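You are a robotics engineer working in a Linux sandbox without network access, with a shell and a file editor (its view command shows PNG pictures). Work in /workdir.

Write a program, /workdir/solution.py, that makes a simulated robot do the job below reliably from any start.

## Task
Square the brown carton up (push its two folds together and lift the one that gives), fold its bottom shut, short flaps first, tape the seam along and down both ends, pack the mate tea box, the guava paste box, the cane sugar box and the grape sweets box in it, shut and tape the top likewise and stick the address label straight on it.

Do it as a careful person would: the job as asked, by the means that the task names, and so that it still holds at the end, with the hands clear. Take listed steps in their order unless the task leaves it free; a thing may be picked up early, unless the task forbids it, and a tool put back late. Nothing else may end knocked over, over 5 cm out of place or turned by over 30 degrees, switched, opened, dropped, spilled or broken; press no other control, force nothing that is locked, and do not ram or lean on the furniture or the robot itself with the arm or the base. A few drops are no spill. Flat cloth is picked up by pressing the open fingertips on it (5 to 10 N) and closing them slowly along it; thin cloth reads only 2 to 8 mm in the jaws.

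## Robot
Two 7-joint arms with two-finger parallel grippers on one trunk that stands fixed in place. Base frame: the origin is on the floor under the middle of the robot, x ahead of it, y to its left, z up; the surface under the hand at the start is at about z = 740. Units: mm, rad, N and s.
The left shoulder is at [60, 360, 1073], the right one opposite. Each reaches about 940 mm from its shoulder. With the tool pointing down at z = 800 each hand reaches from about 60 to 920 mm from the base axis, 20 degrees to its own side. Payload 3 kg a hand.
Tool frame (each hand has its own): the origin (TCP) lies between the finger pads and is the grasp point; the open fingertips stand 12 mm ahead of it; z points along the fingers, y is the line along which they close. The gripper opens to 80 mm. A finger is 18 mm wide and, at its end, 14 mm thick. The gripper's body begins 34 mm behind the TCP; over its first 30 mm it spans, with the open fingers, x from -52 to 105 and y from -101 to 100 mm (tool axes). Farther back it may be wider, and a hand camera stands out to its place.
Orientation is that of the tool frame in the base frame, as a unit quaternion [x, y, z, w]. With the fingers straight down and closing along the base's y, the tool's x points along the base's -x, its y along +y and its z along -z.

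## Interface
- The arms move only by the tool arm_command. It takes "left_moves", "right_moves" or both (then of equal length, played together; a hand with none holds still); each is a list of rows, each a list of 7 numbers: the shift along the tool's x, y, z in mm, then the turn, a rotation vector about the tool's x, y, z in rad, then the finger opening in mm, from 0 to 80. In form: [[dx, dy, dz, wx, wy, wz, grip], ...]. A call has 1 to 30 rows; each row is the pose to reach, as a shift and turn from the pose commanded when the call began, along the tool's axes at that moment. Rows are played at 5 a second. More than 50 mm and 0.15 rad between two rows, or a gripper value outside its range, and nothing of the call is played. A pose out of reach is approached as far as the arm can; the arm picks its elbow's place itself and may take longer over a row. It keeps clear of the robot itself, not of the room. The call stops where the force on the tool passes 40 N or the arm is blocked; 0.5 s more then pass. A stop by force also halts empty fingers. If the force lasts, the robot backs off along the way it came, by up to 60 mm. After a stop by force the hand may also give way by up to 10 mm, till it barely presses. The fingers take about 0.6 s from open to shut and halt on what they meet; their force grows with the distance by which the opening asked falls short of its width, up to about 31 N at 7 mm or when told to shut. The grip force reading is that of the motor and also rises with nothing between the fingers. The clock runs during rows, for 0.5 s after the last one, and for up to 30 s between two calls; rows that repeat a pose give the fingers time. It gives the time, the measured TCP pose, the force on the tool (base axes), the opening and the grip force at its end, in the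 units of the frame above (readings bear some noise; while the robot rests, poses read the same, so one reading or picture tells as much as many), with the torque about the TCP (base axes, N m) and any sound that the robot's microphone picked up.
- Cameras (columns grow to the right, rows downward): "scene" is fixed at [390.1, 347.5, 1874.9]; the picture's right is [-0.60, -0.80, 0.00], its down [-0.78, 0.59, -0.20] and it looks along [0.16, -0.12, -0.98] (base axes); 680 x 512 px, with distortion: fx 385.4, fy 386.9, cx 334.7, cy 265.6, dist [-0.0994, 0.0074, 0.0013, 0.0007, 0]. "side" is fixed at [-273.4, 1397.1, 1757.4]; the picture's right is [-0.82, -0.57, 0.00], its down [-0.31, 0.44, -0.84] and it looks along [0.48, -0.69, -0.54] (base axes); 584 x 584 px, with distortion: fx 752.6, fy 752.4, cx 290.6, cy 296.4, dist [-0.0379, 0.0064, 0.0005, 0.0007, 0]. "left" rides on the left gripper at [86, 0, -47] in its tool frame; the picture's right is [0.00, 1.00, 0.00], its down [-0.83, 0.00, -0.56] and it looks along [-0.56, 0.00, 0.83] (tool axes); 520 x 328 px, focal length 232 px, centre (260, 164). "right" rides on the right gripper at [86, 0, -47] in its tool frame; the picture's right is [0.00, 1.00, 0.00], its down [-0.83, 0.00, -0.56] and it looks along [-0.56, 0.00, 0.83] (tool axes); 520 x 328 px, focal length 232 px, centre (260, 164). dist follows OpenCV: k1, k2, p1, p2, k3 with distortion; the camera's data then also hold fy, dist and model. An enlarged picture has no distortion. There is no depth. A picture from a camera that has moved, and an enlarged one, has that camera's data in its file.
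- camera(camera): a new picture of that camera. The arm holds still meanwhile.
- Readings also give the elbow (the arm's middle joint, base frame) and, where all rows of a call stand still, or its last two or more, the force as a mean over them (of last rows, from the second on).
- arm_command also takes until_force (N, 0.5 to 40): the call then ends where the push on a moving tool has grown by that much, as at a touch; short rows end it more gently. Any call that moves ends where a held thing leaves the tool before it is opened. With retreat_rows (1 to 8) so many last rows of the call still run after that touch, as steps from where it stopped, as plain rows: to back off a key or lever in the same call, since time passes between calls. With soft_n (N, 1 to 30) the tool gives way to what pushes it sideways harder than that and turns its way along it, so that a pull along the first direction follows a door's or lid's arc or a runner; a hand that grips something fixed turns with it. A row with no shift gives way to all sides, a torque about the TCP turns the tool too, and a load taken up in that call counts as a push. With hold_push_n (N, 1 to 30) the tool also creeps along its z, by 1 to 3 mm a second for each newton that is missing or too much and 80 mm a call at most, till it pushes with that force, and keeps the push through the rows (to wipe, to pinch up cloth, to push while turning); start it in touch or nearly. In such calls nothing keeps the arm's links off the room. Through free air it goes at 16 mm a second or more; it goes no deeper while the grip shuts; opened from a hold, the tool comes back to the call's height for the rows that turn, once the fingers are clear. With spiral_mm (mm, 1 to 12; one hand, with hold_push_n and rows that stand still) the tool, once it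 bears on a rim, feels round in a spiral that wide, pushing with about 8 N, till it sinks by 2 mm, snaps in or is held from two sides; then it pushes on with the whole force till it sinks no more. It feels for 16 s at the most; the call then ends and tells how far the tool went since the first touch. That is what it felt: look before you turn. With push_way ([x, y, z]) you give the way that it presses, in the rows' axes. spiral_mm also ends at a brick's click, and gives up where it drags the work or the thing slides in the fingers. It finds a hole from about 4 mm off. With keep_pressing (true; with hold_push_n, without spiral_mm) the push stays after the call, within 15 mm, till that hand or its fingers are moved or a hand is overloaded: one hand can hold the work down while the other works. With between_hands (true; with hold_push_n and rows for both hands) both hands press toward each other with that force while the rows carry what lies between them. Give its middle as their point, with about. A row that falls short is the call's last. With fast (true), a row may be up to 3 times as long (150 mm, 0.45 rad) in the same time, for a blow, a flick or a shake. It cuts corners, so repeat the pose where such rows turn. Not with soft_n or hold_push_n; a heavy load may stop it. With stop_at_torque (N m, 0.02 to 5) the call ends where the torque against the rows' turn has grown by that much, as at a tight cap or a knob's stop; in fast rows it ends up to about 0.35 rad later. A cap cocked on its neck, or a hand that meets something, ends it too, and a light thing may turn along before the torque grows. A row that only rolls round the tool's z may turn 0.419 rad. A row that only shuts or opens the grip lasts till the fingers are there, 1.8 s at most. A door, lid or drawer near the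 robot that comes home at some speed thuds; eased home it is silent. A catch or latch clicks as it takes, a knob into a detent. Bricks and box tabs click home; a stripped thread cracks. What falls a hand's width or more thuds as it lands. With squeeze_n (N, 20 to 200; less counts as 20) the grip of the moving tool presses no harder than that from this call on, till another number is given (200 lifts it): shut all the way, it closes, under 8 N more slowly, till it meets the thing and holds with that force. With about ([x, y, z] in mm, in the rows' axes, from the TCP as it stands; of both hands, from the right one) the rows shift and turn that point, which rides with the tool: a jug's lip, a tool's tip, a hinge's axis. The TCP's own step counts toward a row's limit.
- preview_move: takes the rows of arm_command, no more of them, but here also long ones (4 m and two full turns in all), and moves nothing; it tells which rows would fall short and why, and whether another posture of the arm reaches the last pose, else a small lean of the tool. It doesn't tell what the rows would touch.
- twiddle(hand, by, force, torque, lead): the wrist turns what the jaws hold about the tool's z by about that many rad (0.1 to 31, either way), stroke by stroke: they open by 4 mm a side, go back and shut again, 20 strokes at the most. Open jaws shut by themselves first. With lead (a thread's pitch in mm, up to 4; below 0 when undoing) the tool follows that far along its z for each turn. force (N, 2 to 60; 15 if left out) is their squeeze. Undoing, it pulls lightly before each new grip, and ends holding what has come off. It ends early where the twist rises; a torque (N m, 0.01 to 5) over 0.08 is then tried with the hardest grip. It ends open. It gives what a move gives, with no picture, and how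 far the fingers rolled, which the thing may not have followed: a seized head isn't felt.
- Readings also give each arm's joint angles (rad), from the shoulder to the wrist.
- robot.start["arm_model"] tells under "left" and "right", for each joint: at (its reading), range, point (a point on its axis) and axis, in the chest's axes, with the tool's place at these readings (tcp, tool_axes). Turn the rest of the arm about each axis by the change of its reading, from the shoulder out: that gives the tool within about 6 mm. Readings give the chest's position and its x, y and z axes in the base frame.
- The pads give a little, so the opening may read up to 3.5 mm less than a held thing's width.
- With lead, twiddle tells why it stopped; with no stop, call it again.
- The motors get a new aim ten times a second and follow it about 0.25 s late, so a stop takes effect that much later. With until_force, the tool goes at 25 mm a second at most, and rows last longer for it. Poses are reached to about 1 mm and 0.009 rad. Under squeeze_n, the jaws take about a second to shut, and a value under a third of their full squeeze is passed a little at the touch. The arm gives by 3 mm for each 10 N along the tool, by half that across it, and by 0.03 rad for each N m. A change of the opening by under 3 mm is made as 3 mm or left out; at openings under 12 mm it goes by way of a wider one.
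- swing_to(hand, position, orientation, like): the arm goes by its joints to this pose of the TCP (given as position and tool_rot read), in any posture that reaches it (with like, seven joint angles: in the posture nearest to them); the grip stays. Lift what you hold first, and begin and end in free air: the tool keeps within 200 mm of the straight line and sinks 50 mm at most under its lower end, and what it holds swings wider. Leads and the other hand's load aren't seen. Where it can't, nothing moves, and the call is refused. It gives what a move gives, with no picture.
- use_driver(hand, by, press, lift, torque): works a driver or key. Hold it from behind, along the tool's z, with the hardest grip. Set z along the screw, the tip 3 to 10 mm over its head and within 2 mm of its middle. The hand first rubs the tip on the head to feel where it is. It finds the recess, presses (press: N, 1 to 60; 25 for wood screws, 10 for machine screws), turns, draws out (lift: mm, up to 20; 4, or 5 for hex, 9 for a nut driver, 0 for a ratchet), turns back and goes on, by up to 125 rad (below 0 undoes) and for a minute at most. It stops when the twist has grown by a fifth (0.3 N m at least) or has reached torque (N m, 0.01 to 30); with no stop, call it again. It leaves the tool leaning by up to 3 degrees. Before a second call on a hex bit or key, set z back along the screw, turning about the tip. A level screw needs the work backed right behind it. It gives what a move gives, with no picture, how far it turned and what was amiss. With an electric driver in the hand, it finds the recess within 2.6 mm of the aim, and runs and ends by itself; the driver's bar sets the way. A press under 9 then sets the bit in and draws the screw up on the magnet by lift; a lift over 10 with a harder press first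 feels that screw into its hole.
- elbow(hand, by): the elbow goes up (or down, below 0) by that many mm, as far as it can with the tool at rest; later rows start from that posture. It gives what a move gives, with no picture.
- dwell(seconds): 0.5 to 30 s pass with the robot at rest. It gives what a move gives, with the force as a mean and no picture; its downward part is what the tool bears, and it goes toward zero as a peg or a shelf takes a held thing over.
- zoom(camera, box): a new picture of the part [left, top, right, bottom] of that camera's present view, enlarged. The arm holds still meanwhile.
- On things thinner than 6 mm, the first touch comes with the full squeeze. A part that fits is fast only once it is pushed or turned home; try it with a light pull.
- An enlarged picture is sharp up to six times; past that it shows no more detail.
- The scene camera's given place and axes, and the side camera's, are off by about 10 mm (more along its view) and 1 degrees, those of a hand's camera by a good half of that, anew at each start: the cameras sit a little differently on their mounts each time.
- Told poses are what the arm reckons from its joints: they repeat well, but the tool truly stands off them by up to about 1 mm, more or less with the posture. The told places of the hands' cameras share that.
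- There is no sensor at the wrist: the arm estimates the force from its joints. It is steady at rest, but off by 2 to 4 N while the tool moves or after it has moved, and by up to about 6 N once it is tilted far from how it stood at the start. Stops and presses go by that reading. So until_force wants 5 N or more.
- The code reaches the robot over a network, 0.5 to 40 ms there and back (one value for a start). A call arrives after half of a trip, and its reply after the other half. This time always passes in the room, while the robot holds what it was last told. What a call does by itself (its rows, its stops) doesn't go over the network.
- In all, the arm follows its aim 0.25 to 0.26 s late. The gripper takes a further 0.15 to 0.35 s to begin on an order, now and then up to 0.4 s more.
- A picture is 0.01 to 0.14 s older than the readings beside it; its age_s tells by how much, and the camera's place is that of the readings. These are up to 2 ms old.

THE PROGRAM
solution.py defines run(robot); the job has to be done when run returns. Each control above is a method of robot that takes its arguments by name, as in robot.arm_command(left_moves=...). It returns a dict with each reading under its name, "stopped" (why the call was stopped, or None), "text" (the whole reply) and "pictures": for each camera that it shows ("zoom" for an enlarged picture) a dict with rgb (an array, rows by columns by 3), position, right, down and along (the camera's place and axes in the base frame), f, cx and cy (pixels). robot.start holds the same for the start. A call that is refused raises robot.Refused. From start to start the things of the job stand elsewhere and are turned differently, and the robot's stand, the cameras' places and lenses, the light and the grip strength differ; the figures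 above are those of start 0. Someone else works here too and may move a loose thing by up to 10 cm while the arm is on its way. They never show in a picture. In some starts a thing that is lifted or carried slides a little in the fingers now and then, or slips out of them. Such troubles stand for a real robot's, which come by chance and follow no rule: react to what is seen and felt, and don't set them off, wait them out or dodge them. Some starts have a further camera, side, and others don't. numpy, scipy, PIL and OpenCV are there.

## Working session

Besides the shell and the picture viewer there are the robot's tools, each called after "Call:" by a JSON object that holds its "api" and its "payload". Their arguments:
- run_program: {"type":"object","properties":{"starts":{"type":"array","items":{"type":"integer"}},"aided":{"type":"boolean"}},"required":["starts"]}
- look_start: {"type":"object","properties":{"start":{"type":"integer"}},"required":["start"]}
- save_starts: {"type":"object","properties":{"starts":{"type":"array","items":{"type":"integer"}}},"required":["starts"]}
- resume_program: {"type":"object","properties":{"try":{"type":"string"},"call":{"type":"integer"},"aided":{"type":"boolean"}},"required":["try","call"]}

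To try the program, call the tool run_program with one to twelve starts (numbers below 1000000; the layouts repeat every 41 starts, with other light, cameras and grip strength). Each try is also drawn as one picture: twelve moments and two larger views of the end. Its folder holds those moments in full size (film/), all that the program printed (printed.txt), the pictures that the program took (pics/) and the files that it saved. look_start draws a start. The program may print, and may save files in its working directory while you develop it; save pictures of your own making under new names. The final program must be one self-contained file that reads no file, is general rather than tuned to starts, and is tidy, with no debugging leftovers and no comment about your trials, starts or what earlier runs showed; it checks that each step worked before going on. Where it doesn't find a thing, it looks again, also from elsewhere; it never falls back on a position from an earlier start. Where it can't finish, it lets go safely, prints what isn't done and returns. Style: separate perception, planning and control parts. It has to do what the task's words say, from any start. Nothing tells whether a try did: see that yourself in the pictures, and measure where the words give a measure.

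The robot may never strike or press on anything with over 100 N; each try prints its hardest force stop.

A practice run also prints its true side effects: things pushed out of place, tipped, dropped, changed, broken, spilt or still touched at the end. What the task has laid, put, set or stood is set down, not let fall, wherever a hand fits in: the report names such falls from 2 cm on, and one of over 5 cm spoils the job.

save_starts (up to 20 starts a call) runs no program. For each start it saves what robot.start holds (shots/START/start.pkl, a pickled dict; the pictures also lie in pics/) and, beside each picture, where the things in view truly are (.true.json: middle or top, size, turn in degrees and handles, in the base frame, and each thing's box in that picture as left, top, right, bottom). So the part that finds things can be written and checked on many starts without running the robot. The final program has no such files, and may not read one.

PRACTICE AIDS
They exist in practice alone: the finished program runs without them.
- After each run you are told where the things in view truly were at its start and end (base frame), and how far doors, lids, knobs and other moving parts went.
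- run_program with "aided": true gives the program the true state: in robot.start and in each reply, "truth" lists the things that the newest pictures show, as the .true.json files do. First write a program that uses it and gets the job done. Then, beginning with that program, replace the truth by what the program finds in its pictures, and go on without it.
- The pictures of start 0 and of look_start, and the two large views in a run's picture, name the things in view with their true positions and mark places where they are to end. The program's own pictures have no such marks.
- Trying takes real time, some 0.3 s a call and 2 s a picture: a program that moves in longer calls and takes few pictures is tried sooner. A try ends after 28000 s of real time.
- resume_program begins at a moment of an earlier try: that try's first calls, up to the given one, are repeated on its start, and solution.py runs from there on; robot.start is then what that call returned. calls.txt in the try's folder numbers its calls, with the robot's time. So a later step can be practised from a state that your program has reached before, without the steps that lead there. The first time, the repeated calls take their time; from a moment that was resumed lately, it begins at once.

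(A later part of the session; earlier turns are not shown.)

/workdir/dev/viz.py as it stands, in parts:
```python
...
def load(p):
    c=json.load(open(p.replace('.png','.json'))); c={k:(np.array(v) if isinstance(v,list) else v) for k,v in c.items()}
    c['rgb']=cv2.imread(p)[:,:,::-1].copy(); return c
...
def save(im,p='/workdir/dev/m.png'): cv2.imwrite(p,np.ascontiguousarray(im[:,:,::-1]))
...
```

```bash
cd /workdir; ls runs/084_start1001/pics | tail -60; tail -40 runs/084_start1001/calls.txt | cut -c1-100
```

```text
474_left.json
474_left.png
478_left.json
478_left.png
497_left.json
497_left.png
498_right.json
498_right.png
502_left.json
502_left.png
503_right.json
503_right.png
508_left.json
508_left.png
509_right.json
509_right.png
519_left.json
519_left.png
520_right.json
520_right.png
525_left.json
525_left.png
526_right.json
526_right.png
535_left.json
535_left.png
536_right.json
536_right.png
544_right.json
544_right.png
547_right.json
547_right.png
551_right.json
551_right.png
558_right.json
558_right.png
560_right.json
560_right.png
583_right.json
583_right.png
592_right.json
592_right.png
605_left.json
605_left.png
606_right.json
606_right.png
609_right.json
609_right.png
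612_right.json
612_right.png
618_right.json
618_right.png
623_right.json
623_right.png
648_left.json
648_left.png
661_left.json
661_left.png
662_right.json
662_right.png
570 948.2 s swing_to
571 949.1 s arm_command
572 950.6 s arm_command
573 950.7 s preview_move
574 953.7 s arm_command
575 955.6 s arm_command
576 959.1 s arm_command
577 963.9 s arm_command
578 967.0 s arm_command
579 968.9 s arm_command
580 970.8 s arm_command
581 973.1 s arm_command
582 974.6 s arm_command
583 976.3 s arm_command
584 977.8 s arm_command
585 977.9 s preview_move
586 981.0 s arm_command
587 982.9 s arm_command
588 983.0 s preview_move
589 986.2 s arm_command
590 986.3 s preview_move
591 988.8 s arm_command
592 988.8 s camera
593 989.0 s preview_move
594 991.5 s arm_command
595 991.6 s preview_move
596 994.7 s arm_command
597 996.6 s arm_command
598 999.3 s arm_command
599 1003.0 s arm_command
600 1006.7 s arm_command
601 1008.6 s arm_command
602 1008.7 s preview_move
603 1008.8 s preview_move
604 1012.1 s arm_command
605 1012.1 s camera
606 1012.1 s camera
607 1012.4 s preview_move
608 1012.5 s preview_move
609 1015.0 s arm_command
```

```bash
cd /workdir; cat src/60_job.py
```

```text
# ======================================================================== the job

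def expect(condition, otherwise):
    if not condition:
        raise Setback(otherwise)


def together(stages):
    """Turn a list of poses for both hands into a path for each hand."""
    return {hand: [stage[hand] for stage in stages] for hand in stages[0]}


def both(opening):
    return dict.fromkeys(HANDS, opening)


@contextmanager
def on_setback(undo, *arguments):
    """Undo a piece of work that fails, before the failure is passed on."""
    try:
        yield
    except Setback:
        with suppress(Setback):
            undo(*arguments)
        raise


class Lookout:
    """Takes the hands' cameras to where they see things, and keeps what is known about them."""

    def __init__(self, arms, mover, room):
        self.arms, self.mover, self.room = arms, mover, room
        self.lenses = {hand: Lens() for hand in HANDS}
        self.carton = None
        self.views = []          # those in which the carton was last found
        self.doubts = {}

    def finder(self, name):
        if name in BOXES:
            return partial(find_box, name=name, gun=self.room.things['gun'])
        return find_gun if name == 'gun' else find_label

    def look(self, *hands):
        return [View(*self.arms.picture(hand), self.arms.width(hand), self.lenses[hand]) for hand in hands]

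    def look_from(self, poses):
        self.mover.travel({hand: [pose] for hand, pose in poses.items()}, dict.fromkeys(poses, 80))
        return self.look(*poses)

    def seek(self, what, finder, place, hands=HANDS):
        """Look at a place until a finder finds its thing, from other sides if need be; returns it and the views."""
        views = []
        for dx, dy, dz in ((0, 0, 0), (60, -90, 30), (-60, 90, 60)):
            x, y = np.clip(place[0] + dx, 520, 720), np.clip(place[1] + dy, -420, 420)
            views += self.look_from({hand: watching(hand, x, y, self.mover.height + dz) for hand in hands})
            found = finder(views)
            if found is not None:
                return found, views
        raise Setback(f'the {what} is not to be seen')

    def survey(self):
        self.mover.rise(*HANDS)
        views = []
        for poses in zip(*map(survey_poses, HANDS)):
            self.arms.move(dict(zip(HANDS, poses)), 240, 41, both(80), settle=1)
            views += self.look(*HANDS)
        for lens in self.lenses.values():
            learn_colour_cast([view for view in views if view.lens is lens])
        expect(learn_mounts(views, list(self.lenses.values())) > 60, 'the views share too little to check the cameras')
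        self.carton = find_flat_carton(views) or self.seek('carton', find_flat_carton, (620, 0))[0]
        for name in ('gun', 'label', *BOXES):
            pose, hand = self.finder(name)(views), 'left' if name in BOXES else 'right'
            if pose is None:
                pose, _ = self.seek(name, self.finder(name), (640, 280 * SIDE[hand]), [hand])
            self.room.things[name] = pose
        self.room.top, self.room.relief = map_table(views, self.room.shapes() + self.carton.shape(), Room.CELL)

    def see_carton(self, *guesses, hands=HANDS):
        """Find the carton in one of some states; by default in the one in which it was last seen."""
        guesses = guesses or (self.carton,)
        self.mover.height = max(Mover.CRUISE, *(outline(guess.shape(), 2)[:, 2].max() + 165 for guess in guesses))
        finder = lambda views: find_carton(views, *guesses)
        self.carton, self.views = self.seek('carton', finder, guesses[0].frame[:2, 3], hands)
        return self.carton

    def see_thing(self, name, hand):
        """Find a loose thing; one that lies far from where it was is looked at again from there."""
        for _ in range(2):
            last = self.room.things[name]
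            place = outline(placed(last, own_shape(name)), 2).mean(0)[:2] - (20, 90 * SIDE[hand])
            self.room.things[name], _ = self.seek(name, self.finder(name), place, [hand])
            if apart(last, self.room.things[name])[0] < 50:
                break
        return self.room.things[name]

    def see_inside(self):
        x, y = self.carton.frame[:2, 3]
        view, _ = self.look_from({'left': peering_pose(self.carton, self.mover.height),
                                  'right': watching('right', x, y - 170, self.mover.height)})
        view.adapt(inside_points(self.carton))
        return [view]

    def confirm_carton(self, *hands, tolerance=7):
        carton, found = fit_carton(self.look(*hands), self.carton, (8, 5, 3))
        self._confirm('carton', self.carton.frame, carton.frame, found, tolerance)

    def confirm_thing(self, name, hand, colour, shape):
        self._confirm(name, self.room.things[name], *self._glance(name, hand, colour, shape), 7)

    def still_there(self, name, hand, colour, shape):
        pose, found = self._glance(name, hand, colour, shape)
        return found.support > 0.4 and apart(pose, self.room.things[name])[0] < 15

    def _glance(self, name, hand, colour, shape):
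        expected = self.room.things[name]
        return locate(self.look(hand), colour, shape, expected[2, 3], place_of(expected), (20, 14, 8, 5, 3, 3))

    def _confirm(self, name, expected, seen, found, tolerance):
        """Object to a thing that a last close look misses, unless a second search has found it there again."""
        doubted = self.doubts.pop(name, None)
        if found.support > 0.4 and apart(seen, expected)[0] < tolerance:
            return
        if doubted is None or apart(doubted, expected)[0] > 4:
            self.doubts[name] = expected
            raise Setback(f'the {name} seems to have been moved')


class Job:
    """The steps of the job. Each can be tried again after a setback, and checks what it has done."""

    def __init__(self, robot):
        self.arms, self.room = Arms(robot), Room()
        self.mover = Mover(self.arms, self.room)
        self.eyes = Lookout(self.arms, self.mover, self.room)
        self.spot = None                 # where the carton stands for the work
        self.outcomes = []               # the states in which the present step may leave the carton
        self.hold = None                 # where and how high the left hand last pressed on the carton
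        self.gun_home = None             # while the gun is out: where it belongs
        self.gun_pitch = None            # and how steeply it was lifted
        self.box_home = None             # while a box is in the hand: its name and where it was grasped
        self.failed_grasps = []          # on boxes, for the arm or the fingers meeting something
        self.lifted = set()              # the boxes that have been in the hand
        self.balked = set()              # and those that have been taken out again for not going down
        self.first_end = -1              # the end of the carton at which the first box lies
        self.stack = CARTON_FLOOR        # the height of what lies in the carton's middle
        self.label_side = None           # while the label is in the hand: the side of that hand's camera

    @property
    def carton(self):
        return self.eyes.carton

    def steps(self):
        def closing(end):
            return [(f'shutting the {end}', self.shut), (f'taping the {end}', self.tape),
                    ('putting the tape gun back', self.tidy_gun)]

        return [('finding the things', self.survey), ('squaring the carton', self.square),
                ('standing the carton on its top', self.stand_up), *closing('bottom'),
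                ('laying the carton down', self.tip_over), ('standing the carton on its bottom', self.stand_up),
                ('opening the top', self.spread),
                *[(f'packing the {name}', partial(self.pack, name)) for name in BOXES],
                *closing('top'), ('sticking the label on', self.label)]

    def attempt(self, name, step):
        """Try a step till it works; returns whether it has."""
        self.outcomes = []
        for tries in range(8):
            try:
                if tries:
                    self.take_stock()
                step()
                return True
            except Setback as setback:
                print(f'{name}: {setback}')
                self.stand_back()
        return False

    def stand_back(self):
        for hand in ['left'] if self.holds_gun() else HANDS:
            with suppress(Setback):
                self.arms.work({hand: raised(self.arms.aim[hand], 40)})
                self.mover.rise(hand)

    def free_hands(self):
        return ['left'] if self.label_side else HANDS

    def empty_hands(self):
        self.put_gun_back()
        self.put_box_back()

    def take_stock(self):
        self.empty_hands()
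        if self.carton is not None:
            self.eyes.see_carton(self.carton, *self.outcomes, hands=self.free_hands())

    def survey(self):
        self.eyes.survey()
        self.spot = plan_spot(self.room, self.mover.models)

    # ---- the carton

    def square(self):
        if self.carton.skew > -25:
            return
        plan = plan_squaring(self.eyes.see_carton(), self.room)
        if plan.clearance(self.room) < 0 and self.carton.skew == FLAT:
            self.drag(plan_drag(self.carton, self.room))
            plan = plan_squaring(self.carton, self.room)
        self.mover.travel({hand: plan.path(hand) for hand in HANDS}, both(plan.OPENING))
        self.eyes.confirm_carton(*HANDS)
        self.outcomes = [plan.result(skew) for skew in (-10, -30, -50, -70)]
        with on_setback(self.mover.part):
            self.push_folds(plan)
        expect(self.eyes.see_carton(*self.outcomes, self.carton).skew > -25, 'the carton has not stayed open')

    def push_folds(self, plan):
        arms = self.arms
        arms.move(plan.hover(5), speed=60)
        arms.work(plan.hover(0), speed=6, settle=1)
        rest = arms.force(plan.leading) - arms.force(plan.trailing)

        def correction(wanted):
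            line = unit(arms.aim[plan.leading][:3, 3] - arms.aim[plan.trailing][:3, 3])
            return 0.45 * (wanted - (arms.force(plan.leading) - arms.force(plan.trailing) - rest) @ line / 2)

        press = 0.0
        while self.carton.skew == FLAT and correction(31) > 0.7:
            press += min(correction(31), 5.5)
            expect(press < 24, 'the fingers have missed the folds')
            arms.work(plan.poses(*plan.beginning, press), speed=8, settle=1)
        for *stage, push in plan.stages:
            press += np.clip(correction(push), -6, 2) if push else 0
            arms.work(plan.poses(*stage, press), settle=1)
        arms.wait(5)
        arms.work(together([plan.poses(*stage, press) for stage in plan.RETURN] + plan.leaving(press)))

    def drag(self, shift):
        """Slide the flat carton under the fingertips of one hand."""
        arms, hand = self.arms, 'left' if self.carton.frame[1, 3] > 0 else 'right'
        over = fingertips(pointing_down(90 * SIDE[hand]), (*self.carton.frame[:2, 3], TABLE + 16))
        self.mover.travel({hand: [raised(over, 40), shifted(over, shift)]}, {hand: 80})
        self.eyes.confirm_carton(hand)
        arms.move({hand: over})
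        arms.work({hand: at_height(over, TABLE + TIP + 2 * BOARD - 3.5)}, speed=15, settle=1)
        arms.work({hand: shifted(arms.aim[hand], shift)})
        arms.work({hand: raised(arms.aim[hand], 30)})
        self.eyes.see_carton(self.carton.moved(*shift))

    def stands_at_spot(self):
        distance, angle = apart(self.carton.ground, planar(*self.spot))
        return self.carton.standing and distance < 30 and angle < 8

    def stand_up(self):
        if self.stands_at_spot():
            return
        arms = self.arms
        plan = plan_stand_up(self.carton, self.spot, self.room, self.mover.models)
        hand, ready = plan.hand, backed(plan.grasp, 55)

        def let_go():
            arms.grip({hand: 30}, settle=2)
            arms.work({hand: backed(arms.aim[hand], 50)}, speed=80)

        self.mover.park(HANDS[hand == 'left'])
        self.mover.travel({hand: [ready, plan.grasp] + plan.path}, {hand: 50})
        self.eyes.confirm_carton(*HANDS, tolerance=12)
        self.outcomes = [plan.goal]
        with on_setback(let_go):
            arms.move({hand: plan.grasp}, speed=50, settle=1)
            arms.grip({hand: 0}, squeeze_n=200)
            with on_setback(lambda: arms.width(hand) > 1 and self.mover.retreat(hand, [plan.grasp] + plan.path)):
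                arms.work({hand: plan.path[:-1]}, speed=90, spin=25)
                arms.work({hand: plan.path[-1]}, speed=25, settle=1)
        let_go()
        self.eyes.see_carton(*self.outcomes, self.carton)
        expect(self.stands_at_spot(), 'the carton is not standing in its place')

    def straighten(self):
        """Slide the standing carton back to its spot, if it has been pushed away from there."""
        distance, angle = apart(self.carton.ground, planar(*self.spot))
        if distance > 45 or angle > 10:
            self.slide_to(self.spot)

    def slide_to(self, place):
        """The hands end square to the end walls, which a skewed carton has at an angle."""
        goal = self.carton.moved(*(place - place_of(self.carton.ground)))
        self.carry_between_hands(sliding_hands, [self.carton.frame, goal.frame @ planar(0, 0, goal.skew)], goal)

    def shut(self):
        self.straighten()
        self.fold_short_flaps()
        self.fold_long_flaps()

    def fold_short_flaps(self):
        arms, carton = self.arms, self.carton
        first = min(*carton.flaps[2:], 0)
        folding = [short_flap_poses(carton, angle) for angle in (first, *range(15, 151, 15))]
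        ready = short_flap_poses(carton, first, 25)
        self.mover.travel(together([ready] + folding[::3]), both(0))
        self.eyes.confirm_carton(*HANDS)
        self.outcomes = [replace(carton, skew=0.0, flaps=(*carton.flaps[:2], 88, 88))]
        arms.move(short_flap_poses(carton, first, 4), speed=60)
        arms.work(together(folding), speed=32)
        arms.wait(10)
        arms.work(together(folding[:5:-1] + [short_flap_poses(carton, 78, 25)]), speed=45)
        self.eyes.see_carton(*self.outcomes)

    def fold_long_flaps(self):
        arms, carton = self.arms, self.carton
        first = min(*carton.flaps[:2], 0) - 1
        angles = [first, *(angle for angle in (-40, -25, -10) if angle > first), 10, 20, 30, 50, 70, 88]
        folding = [long_flap_poses(carton, angle) for angle in angles]
        self.mover.travel(together([long_flap_poses(carton, first, 10)] + folding[::2]), both(80))
        self.eyes.confirm_carton(*HANDS)
        self.outcomes = [replace(carton, flaps=(angle, angle, 90, 90)) for angle in (first / 2, 0)]
        expect(not arms.move(together(folding), until_force=20, speed=35), 'the long flaps jam on the short ones')
        arms.wait(4)
        arms.work(together([long_flap_poses(carton, 60, 4), long_flap_poses(carton, 30, 8)]), speed=60)
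< truncated lines 319-421 >
...le=1)
        expect(self.holds_gun(), 'the tape gun is not in the hand')

    def gun_angle(self, kind, path_for):
        """The most suitable angle of the gun for which there is room and reach."""
        angles = gun_angles(kind, self.arms.strength('right'))
        for angle in angles[:-1]:
            points = hand_points(path_for(angle), GUN_HANDLE_WIDTH)
            if (min(self.room.clearance(points, ['gun']), points[:, 2].min() - TABLE) > 5
                    and self.arms.can_follow({'right': path_for(angle)})):
                return angle
        return angles[-1]

    def put_gun_back(self):
        """A gun that hangs by its tail can only be laid down from upright, which leaves it the other way round."""
        if not self.holds_gun():
            return
        arms, seat, gun, pitch = self.arms, self.gun_seat(), self.gun_home, self.gun_pitch
        if seat[0, 3] > 0:
            gun, pitch = gun @ planar(*2 * outline(gun_shape())[:, :2].mean(0), 180), 75
        grasp = gun_grasp(gun, self.room, self.carton.shape()) @ seat
        path = [pose @ seat for pose in lifting_path(gun, pitch, 5)[::-1]]
        self.mover.bring('right', 'gun', inverse(GUN_GRIP @ seat), [raised(path[0], 40)] + path + [grasp],
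                         self.carton.shape())
        arms.work({'right': path}, speed=50, spin=15)
        arms.move({'right': raised(grasp, -1)}, speed=20, spin=10, until_force=12)
        arms.grip({'right': 50}, settle=2)
        self.room.things['gun'] = gun
        arms.work({'right': backed(arms.aim['right'], 50)}, speed=80)

    def withdraw_gun(self):
        self.release_carton()
        if self.holds_gun():
            tool = self.arms.aim['right']
            outward = unit((carry(tool @ inverse(GUN_GRIP), GUN_ROLLER) - self.carton.frame[:3, 3]) * (0, 1, 1))
            self.arms.work({'right': [shifted(tool, 20 * outward), shifted(tool, 20 * outward + 60 * Z)]})

    def lay_tape(self):
        """One strip: up the right end, along the seam and down the left end."""
        arms, carton, end = self.arms, self.carton, HALF_LONG
        lift = 0.0

        def checked_seat():
            found = self.gun_seat()
            expect(max(apart(found, np.eye(4))) < 8, 'the tape gun has shifted in the fingers')
            return found

        def poses(*stations):
            return [raised(taping_pose(carton, *station), lift) @ seat for station in stations]

        def roll(*stations, speed=30):
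            arms.work({'right': poses(*stations)}, speed=speed, spin=30, settle=1)

        def catches(slant, depth):
            arms.sounds.clear()
            roll((-end - 20, -45, slant), speed=50)
            checked_seat()
            roll((-end - 2 + depth, -45, slant), speed=15)
            roll((-end - 1 + depth, -35, slant), (-end + 1 + depth, -9, slant))
            roll((-end - 13, -7, slant))
            return any('rip' in sound for sound in arms.sounds)

        self.keep_hold()
        self.mover.height = carton.crease + 275
        self.mover.bring('right', 'gun', inverse(GUN_GRIP), taping_course(carton), carton.shape())
        seat = checked_seat()
        slant = self.gun_angle('right end', lambda s: poses((-end - 20, -45, s), (-end, -45, s), (-end, -7, s)))
        expect(catches(slant, 0) or catches(slant, 5), 'the tape does not catch on the carton')
        self.keep_hold()
        roll((-end - 12, 11, slant / 2 + 9), (-end - 4, 17, 15), (-end + 8, 17, 5))
        free = arms.force('right')[2]
        roll((-end + 8, 8, 0), speed=15)
        lift = np.clip((arms.force('right')[2] - free - 16) / 3, -6, 8)
        roll((-end + 70, 8, 5))
        expect(arms.force('right')[2] > free + 2.5 or arms.width('right') < GUN_HANDLE_WIDTH + 4,
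               'the roller has caught on the flaps')
        self.release_carton()
        roll((5, 8, -5), (55, 8, -10), (end - 9, 8, -20), speed=35)
        roll((end - 6, 11, -45), (end - 4, 14, -60), (end + 10, 14, -68), (end + 16, 6, -75))
        lift = 0.0
        slant = self.gun_angle('left end', lambda s: poses((end + 17, -14, s), (end + 18, -48, s)))
        roll((end + 17, -14, slant))
        self.hold_carton(0, 0)
        checked_seat()
        roll((end + 2, -14, slant), speed=15)
        roll((end + 2, -48, slant))
        roll((end + 18, -48, slant + 3))
        self.release_carton()
        roll((end + 30, -30, -60), (end + 30, 60, -50), (0, 70, -20), speed=80)

    # ---- the boxes

    def pack(self, name):
        """The first box goes to one end of the carton, the others are stacked in its middle."""
        first = name == next(iter(BOXES))
        self.straighten()
        fallen_in = name in self.lifted and shows_inside(self.eyes.see_inside(), name, self.carton)
        if not fallen_in:
            self.put_in(name, self.take_box(name), first)
        for _ in range(3):
            self.eyes.see_carton()
            views = self.eyes.see_inside()
            expect(shows_inside(views, name, self.carton), f'the {name} is not in the carton')
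            box = find_box_inside(views, name, self.carton, self.stack) if first or fallen_in else None
            if box is None or not self.rearrange(name, box, first):
                break
        del self.room.things[name]
        if not first and (box is None or abs(box[1, 3]) < 45):
            self.stack += BOXES[name][1][2]

    def roll_for(self, first):
        """A box on the carton's floor is put down by a hand that is rolled toward the first box's end, or from it."""
        return self.first_end * (25 if first else -7 if self.stack == CARTON_FLOOR else 0)

    def way_to_box(self, name):
        """A box that has fallen on its side, or lies where the hand has no room, is pushed first."""
        arms, room, arm = self.arms, self.room, self.mover.models['left']
        for _ in range(4):
            box = self.eyes.see_thing(name, 'left')
            path = lies_flat(box) and plan_box_pick(name, box, room, self.carton, arm, self.failed_grasps)
            if path:
                return path
            path = plan_box_push(name, room, self.carton, arm)
            self.mover.travel({'left': path}, {'left': 0}, self.carton.shape())
            expect(not arms.move({'left': path[1]}, until_force=8), f'the {name} is not where it was seen')
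            arms.work({'left': path[2]}, speed=10, settle=1)
            arms.work({'left': path[3:]})
        raise Setback(f'there is no room to grasp the {name}')

    def take_box(self, name):
        arms, size = self.arms, BOXES[name][1]
        path = self.way_to_box(name)
        grasp = path[1]
        self.mover.travel({'left': path}, {'left': 80}, self.carton.shape())
        self.eyes.confirm_thing(name, 'left', 'other', [block(size)])
        with on_setback(self.failed_grasps.append, grasp):
            expect(not arms.move({'left': grasp}, settle=1, until_force=15), f'the fingers do not get round the {name}')
        arms.grip_gently('left', size[1])
        with on_setback(arms.grip, {'left': 80}):
            expect(arms.holds('left', size[1]), f'the fingers have missed the {name}')
        self.lifted.add(name)
        self.box_home = name, grasp
        arms.work({'left': raised(grasp, 45)}, speed=60)
        expect(arms.holds('left', size[1]), f'the {name} has not come up with the hand')
        return grasp

    def put_in(self, name, grasp, first):
        arms, size = self.arms, BOXES[name][1]
        in_hand = box_in_hand(self.room.things[name], grasp)
        path = packing_path(self.carton, name, in_hand, self.roll_for(first), self.stack)
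        self.mover.bring('left', name, in_hand, path, self.carton.shape())
        with on_setback(self.mover.retreat, 'left', path):
            if self.reach_down(path) and name not in self.balked:
                self.balked.add(name)
                raise Setback(f'the {name} meets something on its way down')
            top = carry(arms.pose('left') @ in_hand, corners(size))[:, 2].max()
            expect(top < self.carton.crease - 5, f'the {name} does not go down into the carton')
            expect(arms.holds('left', size[1]), f'the {name} has left the hand')
        self.let_box_go(name, first)

    def let_box_go(self, name, first):
        arms = self.arms
        arms.grip({'left': BOXES[name][1][1] + 6})
        arms.work({'left': raised(arms.aim['left'], 40)})
        arms.resume_aim('left')
        if first:
            self.nudge(self.first_end)
        self.leave_carton()

    def put_box_back(self):
        name, grasp = self.box_home or (None, None)
        if name and self.arms.holds('left', BOXES[name][1][1]):
            self.mover.travel({'left': [raised(grasp, 25)]})
            self.arms.move({'left': raised(grasp, -1)}, until_force=8)
            self.arms.grip({'left': 80})

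    def reach_down(self, path):
        """Go down into the carton till something is touched; returns whether that was before the last stretch."""
        self.arms.move({'left': path[1]})
        self.arms.raise_elbow('left')       # which keeps the wrist off the short flap
        early = self.arms.move({'left': path[2:4]}, speed=25, spin=18, until_force=8)
        if not early:
            self.arms.move({'left': path[4]}, speed=10, until_force=6)
        return early

    def leave_carton(self):
        self.arms.work({'left': inside_pose(self.carton, 0, max(self.carton.crease, self.arms.aim['left'][2, 3]))})

    def nudge(self, end):
        """Slide a box on the carton's floor from beside the middle to the end."""
        arms, path = self.arms, nudging_path(self.carton, end)
        arms.work({'left': path[0]}, spin=25)
        arms.work({'left': path[1]}, opening={'left': 0}, settle=4)
        if not arms.move({'left': path[2:]}, speed=15, spin=15, until_force=10):
            for opening in (25, 45, 60, 70, 40):
                arms.grip({'left': opening}, settle=0)

    def rearrange(self, name, box, first):
        """Shift a box, given in the carton's frame, to where the short flaps pass it; False if it stays."""
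        arms, size, y = self.arms, BOXES[name][1], box[1, 3]
        alone = self.stack == CARTON_FLOOR and (first or y * self.first_end < 0)
        if first and abs(y) > 28:
            self.first_end = int(np.sign(y))
        centred = np.abs(carry(box, corners(size))[:, 1]).max() < 39
        aside, askew = alone and abs(y) > 28, abs(wrap(yaw_of(box), 180)) > 30
        if abs(y) > (66 if alone else 45) or centred and not first or askew and not aside:
            return False
        path = reaching_path(self.carton, np.clip(y, -20, 20), box[2, 3] + size[2] / 2 - 5)
        self.mover.travel({'left': path}, {'left': 76}, self.carton.shape())
        with on_setback(self.mover.retreat, 'left', path):
            if aside:
                arms.move({'left': path[1]})
                self.nudge(int(np.sign(y)))
            elif not self.reach_down(path):
                arms.grip_gently('left', size[1])
                in_hand = box_in_hand(self.carton.ground @ box, arms.aim['left'])
                path = packing_path(self.carton, name, in_hand, self.roll_for(first), self.stack)
                arms.work({'left': [raised(arms.aim['left'], 12), raised(path[-1], 12)]}, speed=20, spin=12)
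                arms.move({'left': path[-1]}, speed=10, until_force=6)
                self.let_box_go(name, first)
        self.leave_carton()
        return True

    # ---- the label

    def label(self):
        if find_label_on(self.eyes.views, self.carton) is None:
            if self.label_side is None:
                self.peel_label()
            self.lay_label()
        self.press_label()
        askew = abs(wrap(yaw_of(self.see_label()) - yaw_of(self.carton.ground), 90))
        if askew > 8:
            print(f'The label is stuck on {askew:.0f} degrees askew.')

    def see_label(self):
        self.eyes.see_carton(hands=self.free_hands())
        label = find_label_on(self.eyes.views, self.carton)
        expect(label is not None, 'the label is not on the carton')
        self.label_side = None
        return label

    def peel_label(self):
        arms, label = self.arms, self.eyes.see_thing('label', 'right')
        side, path = plan_peeling(label, self.carton, self.room, self.mover.models['right'])
        self.mover.park('left')
        self.mover.travel({'right': path}, {'right': LABEL_OPENING})
        self.eyes.confirm_thing('label', 'right', 'white', [block(LABEL)])
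        with on_setback(self.mover.retreat, 'right', path[:4]):
            arms.move({'right': path[1]})
            arms.work({'right': path[2:4]}, speed=25, settle=1)
        arms.grip({'right': 0}, settle=4)
        with suppress(Setback):
            arms.work({'right': path[4:6]}, speed=35)
        expect(not self.eyes.still_there('label', 'right', 'white', [block(LABEL)]), 'the label is still on its feeder')
        self.label_side = side

    def lay_label(self):
        """The glue clings to the lower finger, so the left hand pins the label down while the right one lets go."""
        arms, path = self.arms, laying_path(self.carton, self.label_side)
        pinning = [holding_pose(self.carton, along, 38, height)
                   for along, height in ((90, 60), (90, 14), (40, 14), (40, -3))]
        self.mover.travel({'right': path}, {'right': 0})
        self.mover.travel({'left': pinning}, {'left': HOLDING_OPENING})
        with on_setback(self.mover.retreat, 'right', path[:3]):
            arms.move({'right': path[1:3]}, speed=100, settle=5)
        with suppress(Setback):
            arms.work({'right': path[3:]}, speed=25, settle=1)
        with suppress(Setback):
            arms.work({'left': pinning[1:3]})
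            arms.work({'left': pinning[3]}, speed=15, settle=1)
        arms.grip({'right': 20})
        arms.work({'right': shifted(arms.aim['right'], self.carton.ground[:3, :3] @ (0, -45, 0))}, speed=25)
        arms.work({'right': raised(arms.aim['right'], 50)}, speed=60)
        self.release_carton()
        self.mover.park('right')

    def press_label(self):
        label = self.see_label()
        presses = [fingertips(turn(Z, yaw_of(self.carton.ground)) @ pointing_down(-90), point)
                   for point in carry(label, grid((-38, 0, 38), [0], [0]))]
        self.mover.park('left')
        self.mover.travel({'right': [raised(presses[0], 30)]}, {'right': 20})
        for press in presses:
            self.arms.work({'right': [raised(press, 15), raised(press, -3), raised(press, 15)]}, speed=25)


def run(robot):
    job = Job(robot)
    steps = job.steps()
    for index, (name, step) in enumerate(steps):
        if not job.attempt(name, step):
            with suppress(Setback):
                job.empty_hands()
                job.stand_back()
            print('Not done:', ', '.join(name for name, _ in steps[index:]))
            return
    with suppress(Setback):
        job.mover.park(*HANDS)
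    print('Done.')
```

```bash
cd /workdir; cat > dev/t30.py <<'E'
import sys,glob,json
from PIL import Image, ImageDraw
run=sys.argv[1]
ds=sorted(glob.glob(f'/workdir/runs/{run}_start*'))
ims=[]
for d in ds:
    L=sorted(glob.glob(d+'/pics/*_left.png'))[-1]
    R=sorted(glob.glob(d+'/pics/*_right.png'))[-1]
    for f in (L,R):
        i=Image.open(f).convert('RGB')
        ImageDraw.Draw(i).text((3,3),d.split('_')[-1]+' '+f.split('/')[-1],fill=(255,255,0))
        ims.append(i)
def m(ims,out,cols=4):
    w,h=ims[0].size
    rows=(len(ims)+cols-1)//cols
    M=Image.new('RGB',(w*cols,h*rows))
    for k,i in enumerate(ims): M.paste(i,((k%cols)*w,(k//cols)*h))
    M.save(out)
m(ims[:12],'/workdir/dev/m1.png'); 
if ims[12:]: m(ims[12:],'/workdir/dev/m2.png')
E
python3 dev/t30.py 084
```

```text
(no output)
```

View /workdir/dev/m1.png

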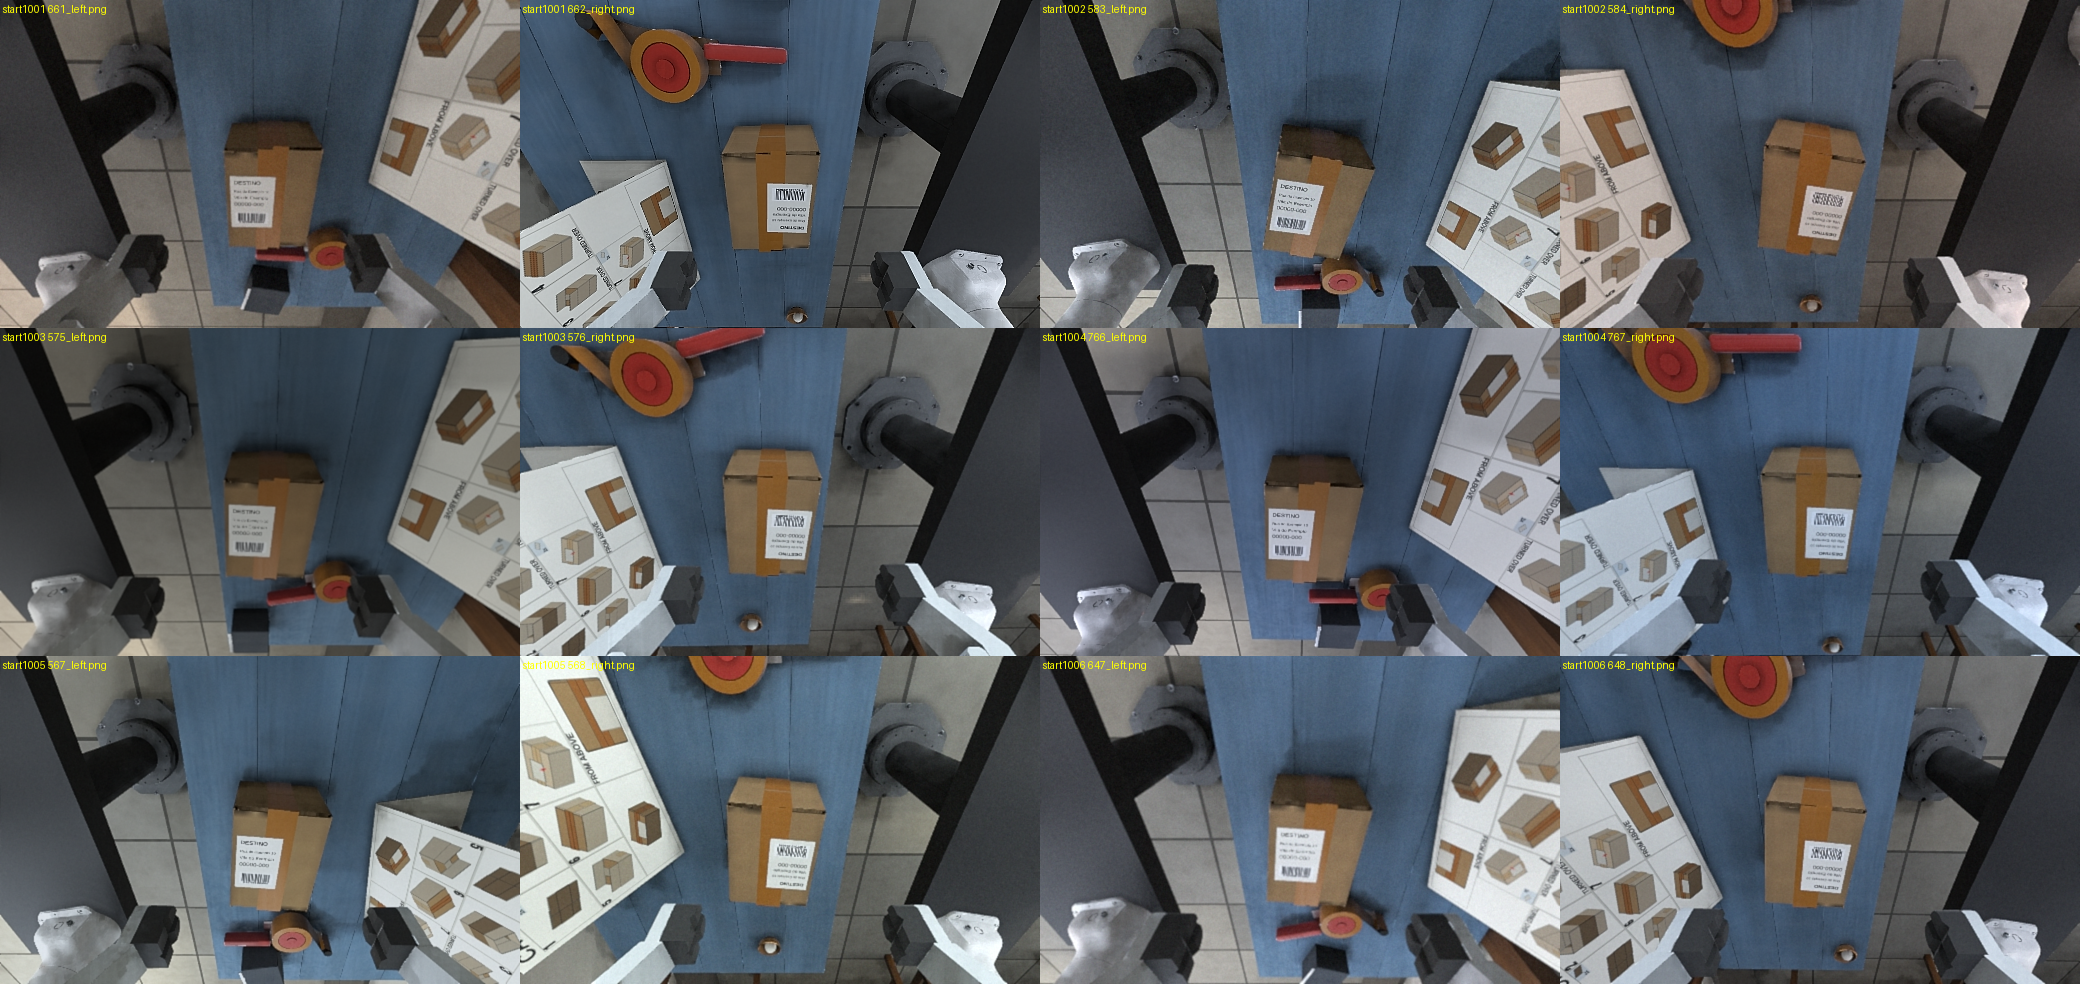

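View /workdir/dev/m2.png

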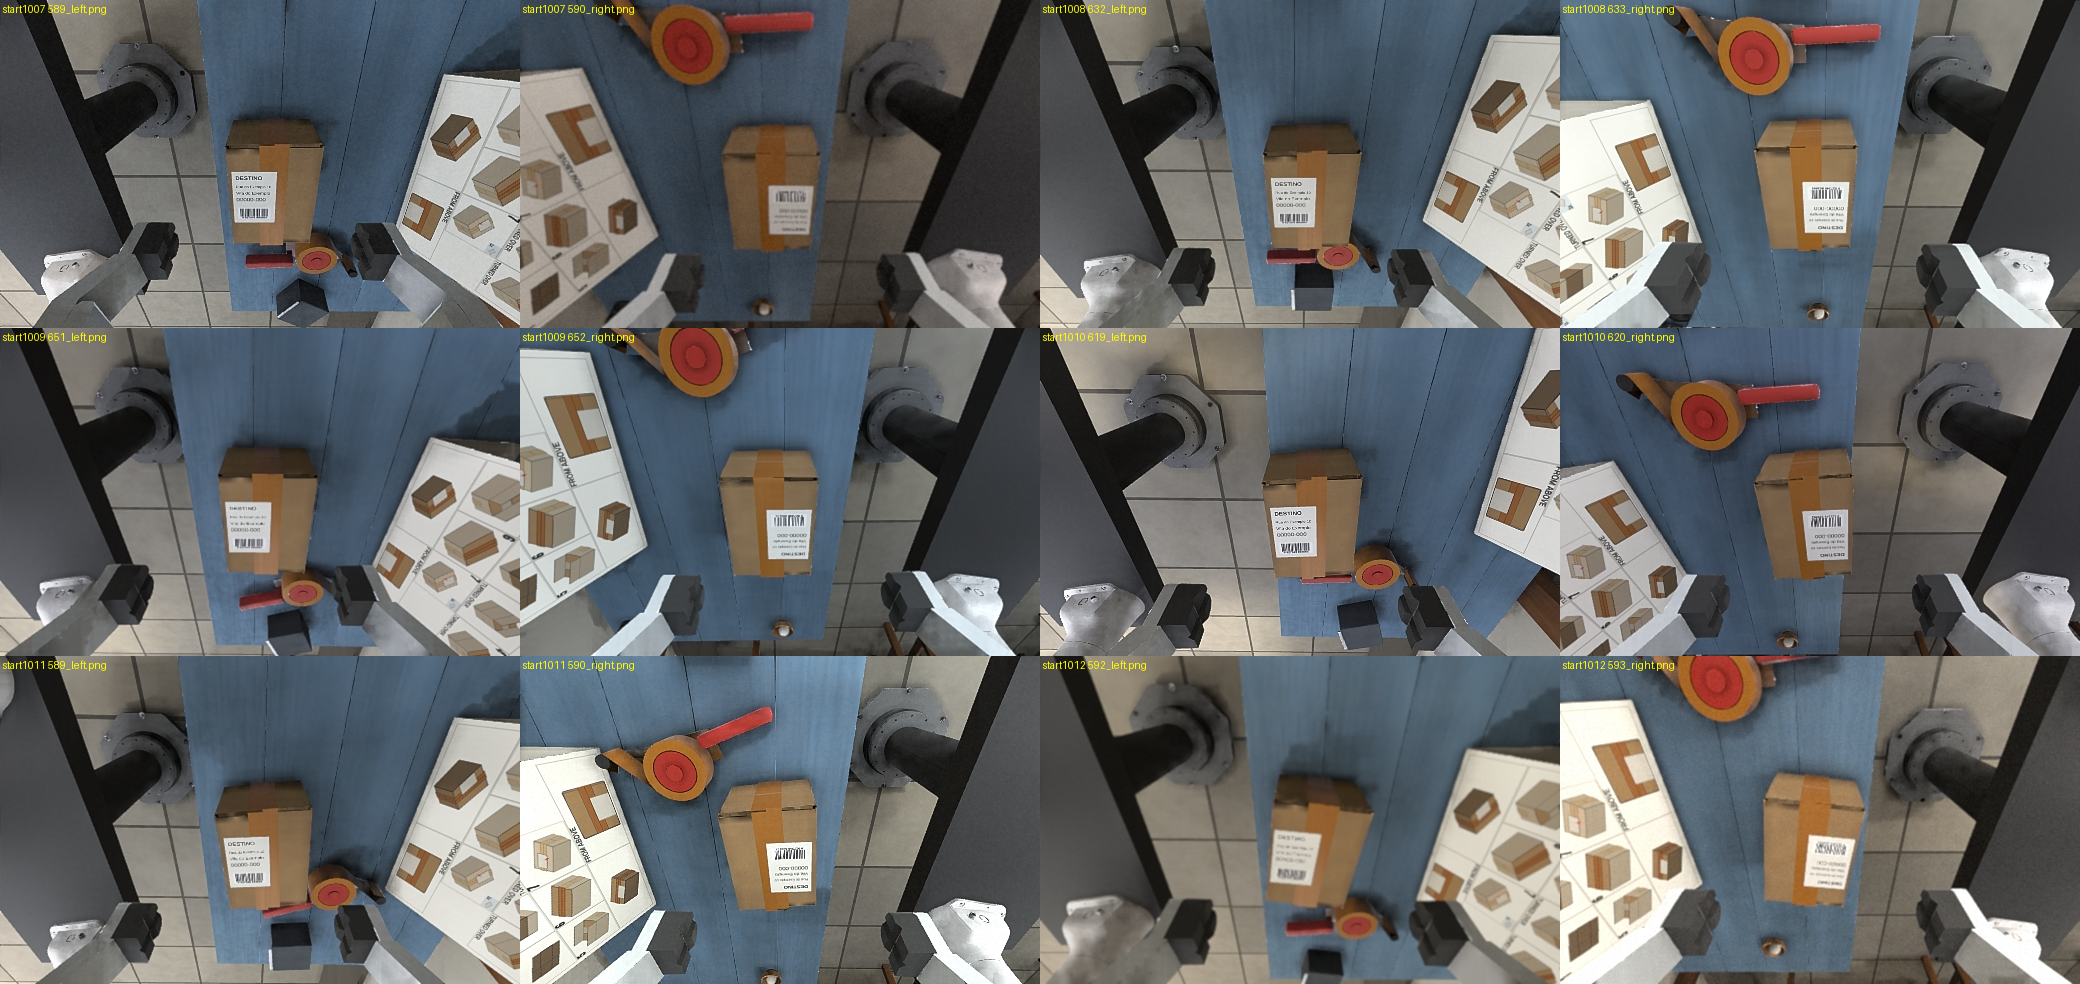

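```bash
cd /workdir; cat > dev/t31.py <<'E'
import sys,glob,json,numpy as np
from PIL import Image, ImageDraw
run=sys.argv[1]
ds=sorted(glob.glob(f'/workdir/runs/{run}_start*'))
ims=[]
for d in ds:
    L=sorted(glob.glob(d+'/pics/*_left.png'))[-1]
    a=np.asarray(Image.open(L).convert('RGB')).astype(float)[100:200,200:360]
    a=255*(a/255)**0.55
    i=Image.fromarray(a.clip(0,255).astype('uint8')).resize((480,300),Image.LANCZOS)
    ImageDraw.Draw(i).text((3,3),d.split('_')[-1],fill=(255,255,0))
    ims.append(i)
w,h=ims[0].size;cols=4
M=Image.new('RGB',(w*cols,h*((len(ims)+3)//4)))
for k,i in enumerate(ims): M.paste(i,((k%cols)*w,(k//cols)*h))
M.save('/workdir/dev/m1.png')
E
python3 dev/t31.py 084; ls runs/084_start1007/pics/*.png | xargs -n1 basename | tr '\n' ' '
```

```text
000_left.png 000_right.png 000_scene.png 000_side.png 003_left.png 004_right.png 007_left.png 008_right.png 010_left.png 011_right.png 014_left.png 015_right.png 017_left.png 018_right.png 023_left.png 024_right.png 029_left.png 039_left.png 040_right.png 046_left.png 047_right.png 079_left.png 080_right.png 088_left.png 089_right.png 102_left.png 103_right.png 109_left.png 110_right.png 122_left.png 123_right.png 128_left.png 129_right.png 139_left.png 140_right.png 149_right.png 152_right.png 157_right.png 165_right.png 167_right.png 192_right.png 202_right.png 216_left.png 217_right.png 220_right.png 225_left.png 226_right.png 237_left.png 239_right.png 245_left.png 246_right.png 258_left.png 259_right.png 264_left.png 265_right.png 275_left.png 276_right.png 279_left.png 284_left.png 312_left.png 313_right.png 320_left.png 321_right.png 324_left.png 328_left.png 348_left.png 349_right.png 356_left.png 357_right.png 360_left.png 364_left.png 384_left.png 385_right.png 392_left.png 393_right.png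 396_left.png 400_left.png 420_left.png 421_right.png 428_left.png 429_right.png 435_left.png 436_right.png 445_left.png 446_right.png 452_left.png 453_right.png 461_left.png 462_right.png 470_right.png 473_right.png 478_right.png 485_right.png 487_right.png 509_right.png 519_right.png 532_left.png 533_right.png 536_right.png 539_right.png 545_right.png 550_right.png 575_left.png 589_left.png 590_right.png 
```

View /workdir/dev/m1.png

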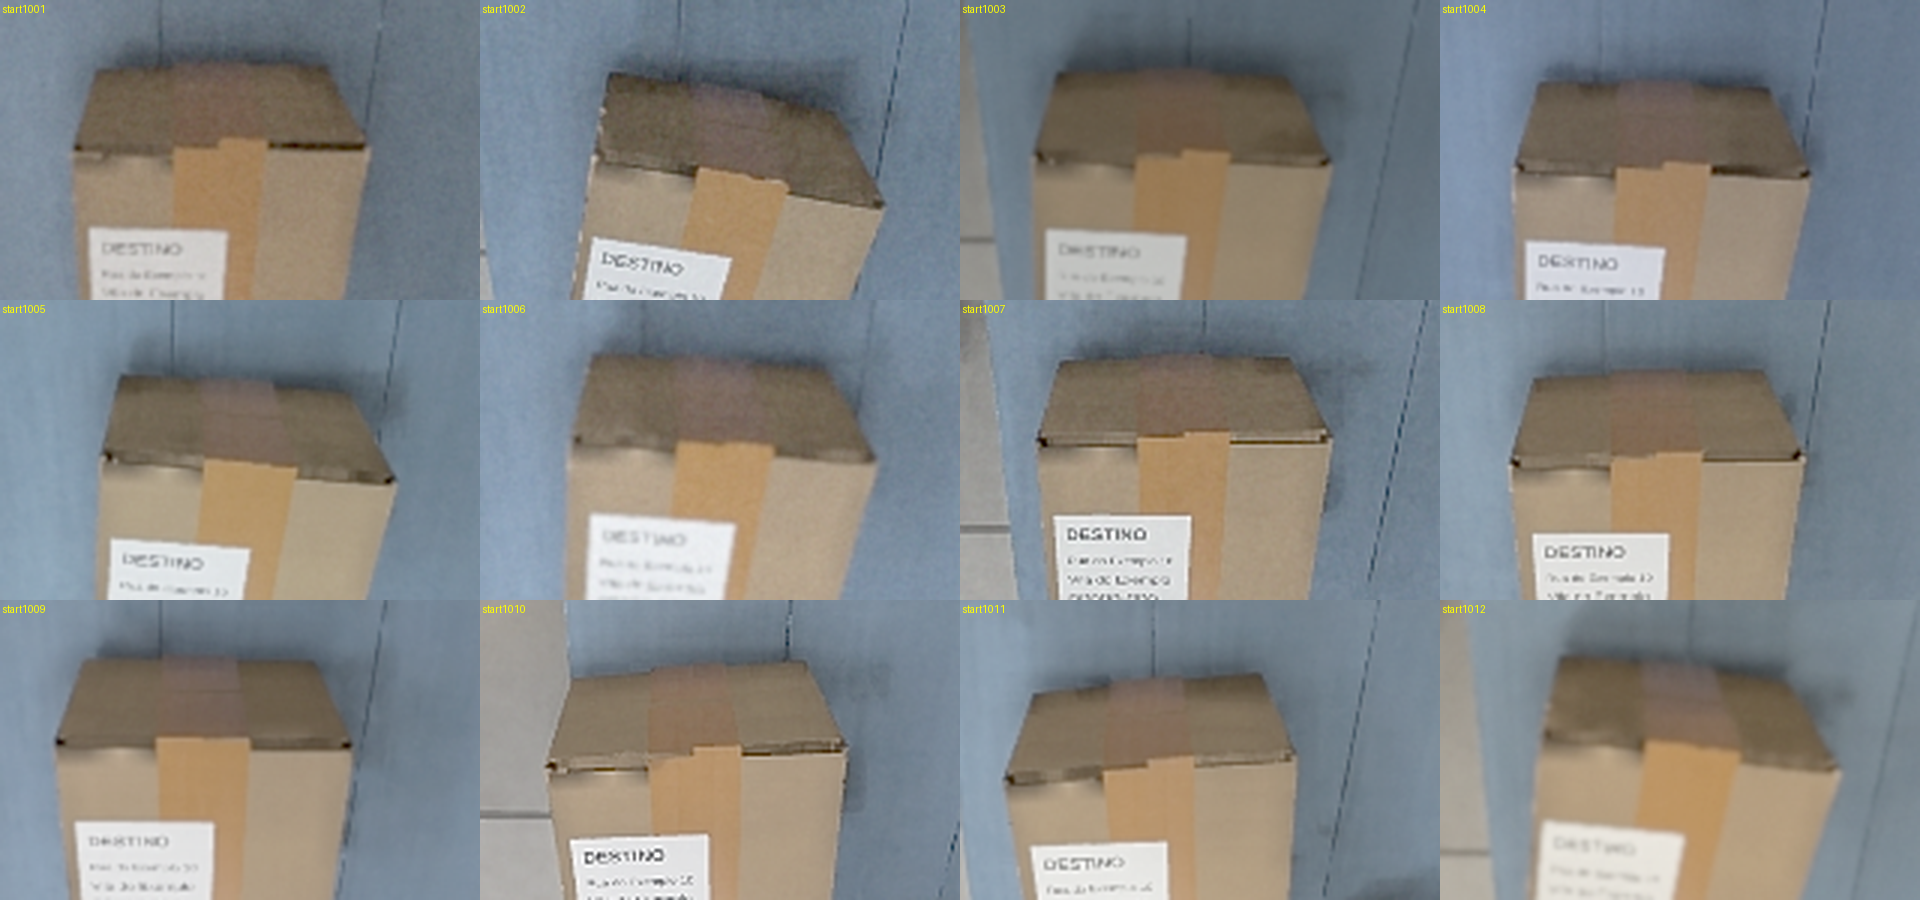

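```bash
cd /workdir; cat runs/084_start1007/pics/428_left.json | head -40; cat > dev/t32.py <<'E'
import sys,glob,json,numpy as np
from PIL import Image, ImageDraw
run=sys.argv[1]
ds=sorted(glob.glob(f'/workdir/runs/{run}_start*'))
for d in ds[:1]+ds[6:7]:
    for f in sorted(glob.glob(d+'/pics/*_left.json')):
        j=json.load(open(f)); print(f[-13:-5],np.round(j['position']),np.round(j['along'],2))
E
python3 dev/t32.py 084 | tail -48
```

```text
{"position": [574.2, 18.9, 1201.9], "right": [0.9999, -0.012, 0.0012], "down": [-0.012, -0.9695, 0.2446], "along": [-0.0018, -0.2446, -0.9696], "f": 231.8, "cx": 260.0, "cy": 164.0, "age_s": 0.118}661_left [ 554.  278. 1182.] [-0.   -0.51 -0.86]
000_left [ 473.  407. 1035.] [ 0.56  0.   -0.83]
003_left [ 462.  340. 1190.] [ 0.41  0.   -0.91]
007_left [ 600.  472. 1196.] [ 0.   -0.33 -0.95]
010_left [ 703.  323. 1202.] [-0.23 -0.09 -0.97]
014_left [ 600.  357. 1221.] [-0.    0.1  -0.99]
017_left [ 580.  284. 1181.] [ 0.   -0.5  -0.87]
023_left [ 631.  296. 1181.] [ 0.   -0.5  -0.87]
029_left [651. 109. 850.] [-0.   -0.56 -0.83]
039_left [ 602.  296. 1181.] [ 0.   -0.5  -0.86]
046_left [537. 300. 850.] [ 0.26 -0.57 -0.78]
079_left [ 613.  364. 1181.] [-0.   -0.5  -0.87]
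088_left [375.  54. 894.] [ 0.98 -0.18 -0.  ]
102_left [ 555.  289. 1229.] [-0.   -0.5  -0.86]
109_left [ 499.  225. 1022.] [ 0.43 -0.73 -0.53]
122_left [ 556.  290. 1229.] [ 0.   -0.51 -0.86]
128_left [ 766.   46. 1051.] [-0.56  0.03 -0.83]
139_left [ 558.  290. 1204.] [-0.   -0.5  -0.86]
216_left [ 557.  291. 1181.] [-0.   -0.51 -0.86]
225_left [455. 231. 856.] [ 0.53 -0.79  0.3 ]
237_left [ 569.  287. 1181.] [-0.   -0.5  -0.86]
245_left [378. 115. 894.] [ 0.8  -0.61 -0.  ]
258_left [ 556.  289. 1181.] [-0.01 -0.5  -0.86]
264_left [ 720.   52. 1023.] [-0.56  0.   -0.83]
275_left [ 557.  288. 1181.] [ 0.   -0.5  -0.87]
279_left [ 582.  481. 1181.] [-0.   -0.5  -0.87]
284_left [559. 307. 909.] [ 0.14 -0.02 -0.99]
312_left [ 557.  288. 1182.] [-0.   -0.5  -0.87]
320_left [ 576.   19. 1202.] [-0.01 -0.25 -0.97]
324_left [ 698.  678. 1180.] [-0.   -0.5  -0.86]
328_left [742. 558. 904.] [-0.01 -0.14 -0.99]
348_left [ 556.  288. 1180.] [-0.   -0.5  -0.86]
356_left [ 574.   19. 1201.] [-0.   -0.25 -0.97]
360_left [ 700.  452. 1180.] [ 0.   -0.5  -0.86]
364_left [784. 204. 901.] [-0.    0.14 -0.99]
384_left [ 554.  289. 1181.] [-0.   -0.51 -0.86]
392_left [ 574.   19. 1201.] [-0.   -0.25 -0.97]
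396_left [ 701.  570. 1180.] [ 0.   -0.5  -0.86]
400_left [828. 398. 902.] [-0.14 -0.02 -0.99]
420_left [ 553.  288. 1181.] [ 0.   -0.5  -0.87]
428_left [ 574.   19. 1202.] [-0.   -0.24 -0.97]
435_left [498. 222. 948.] [ 0.44 -0.73 -0.53]
445_left [ 555.  288. 1181.] [-0.   -0.5  -0.87]
452_left [823.  56. 944.] [-0.56 -0.   -0.83]
461_left [ 555.  290. 1180.] [-0.   -0.51 -0.86]
532_left [ 555.  290. 1180.] [-0.   -0.5  -0.86]
575_left [ 556.  286. 1181.] [-0.   -0.5  -0.86]
589_left [ 556.  284. 1181.] [-0.   -0.5  -0.86]
```

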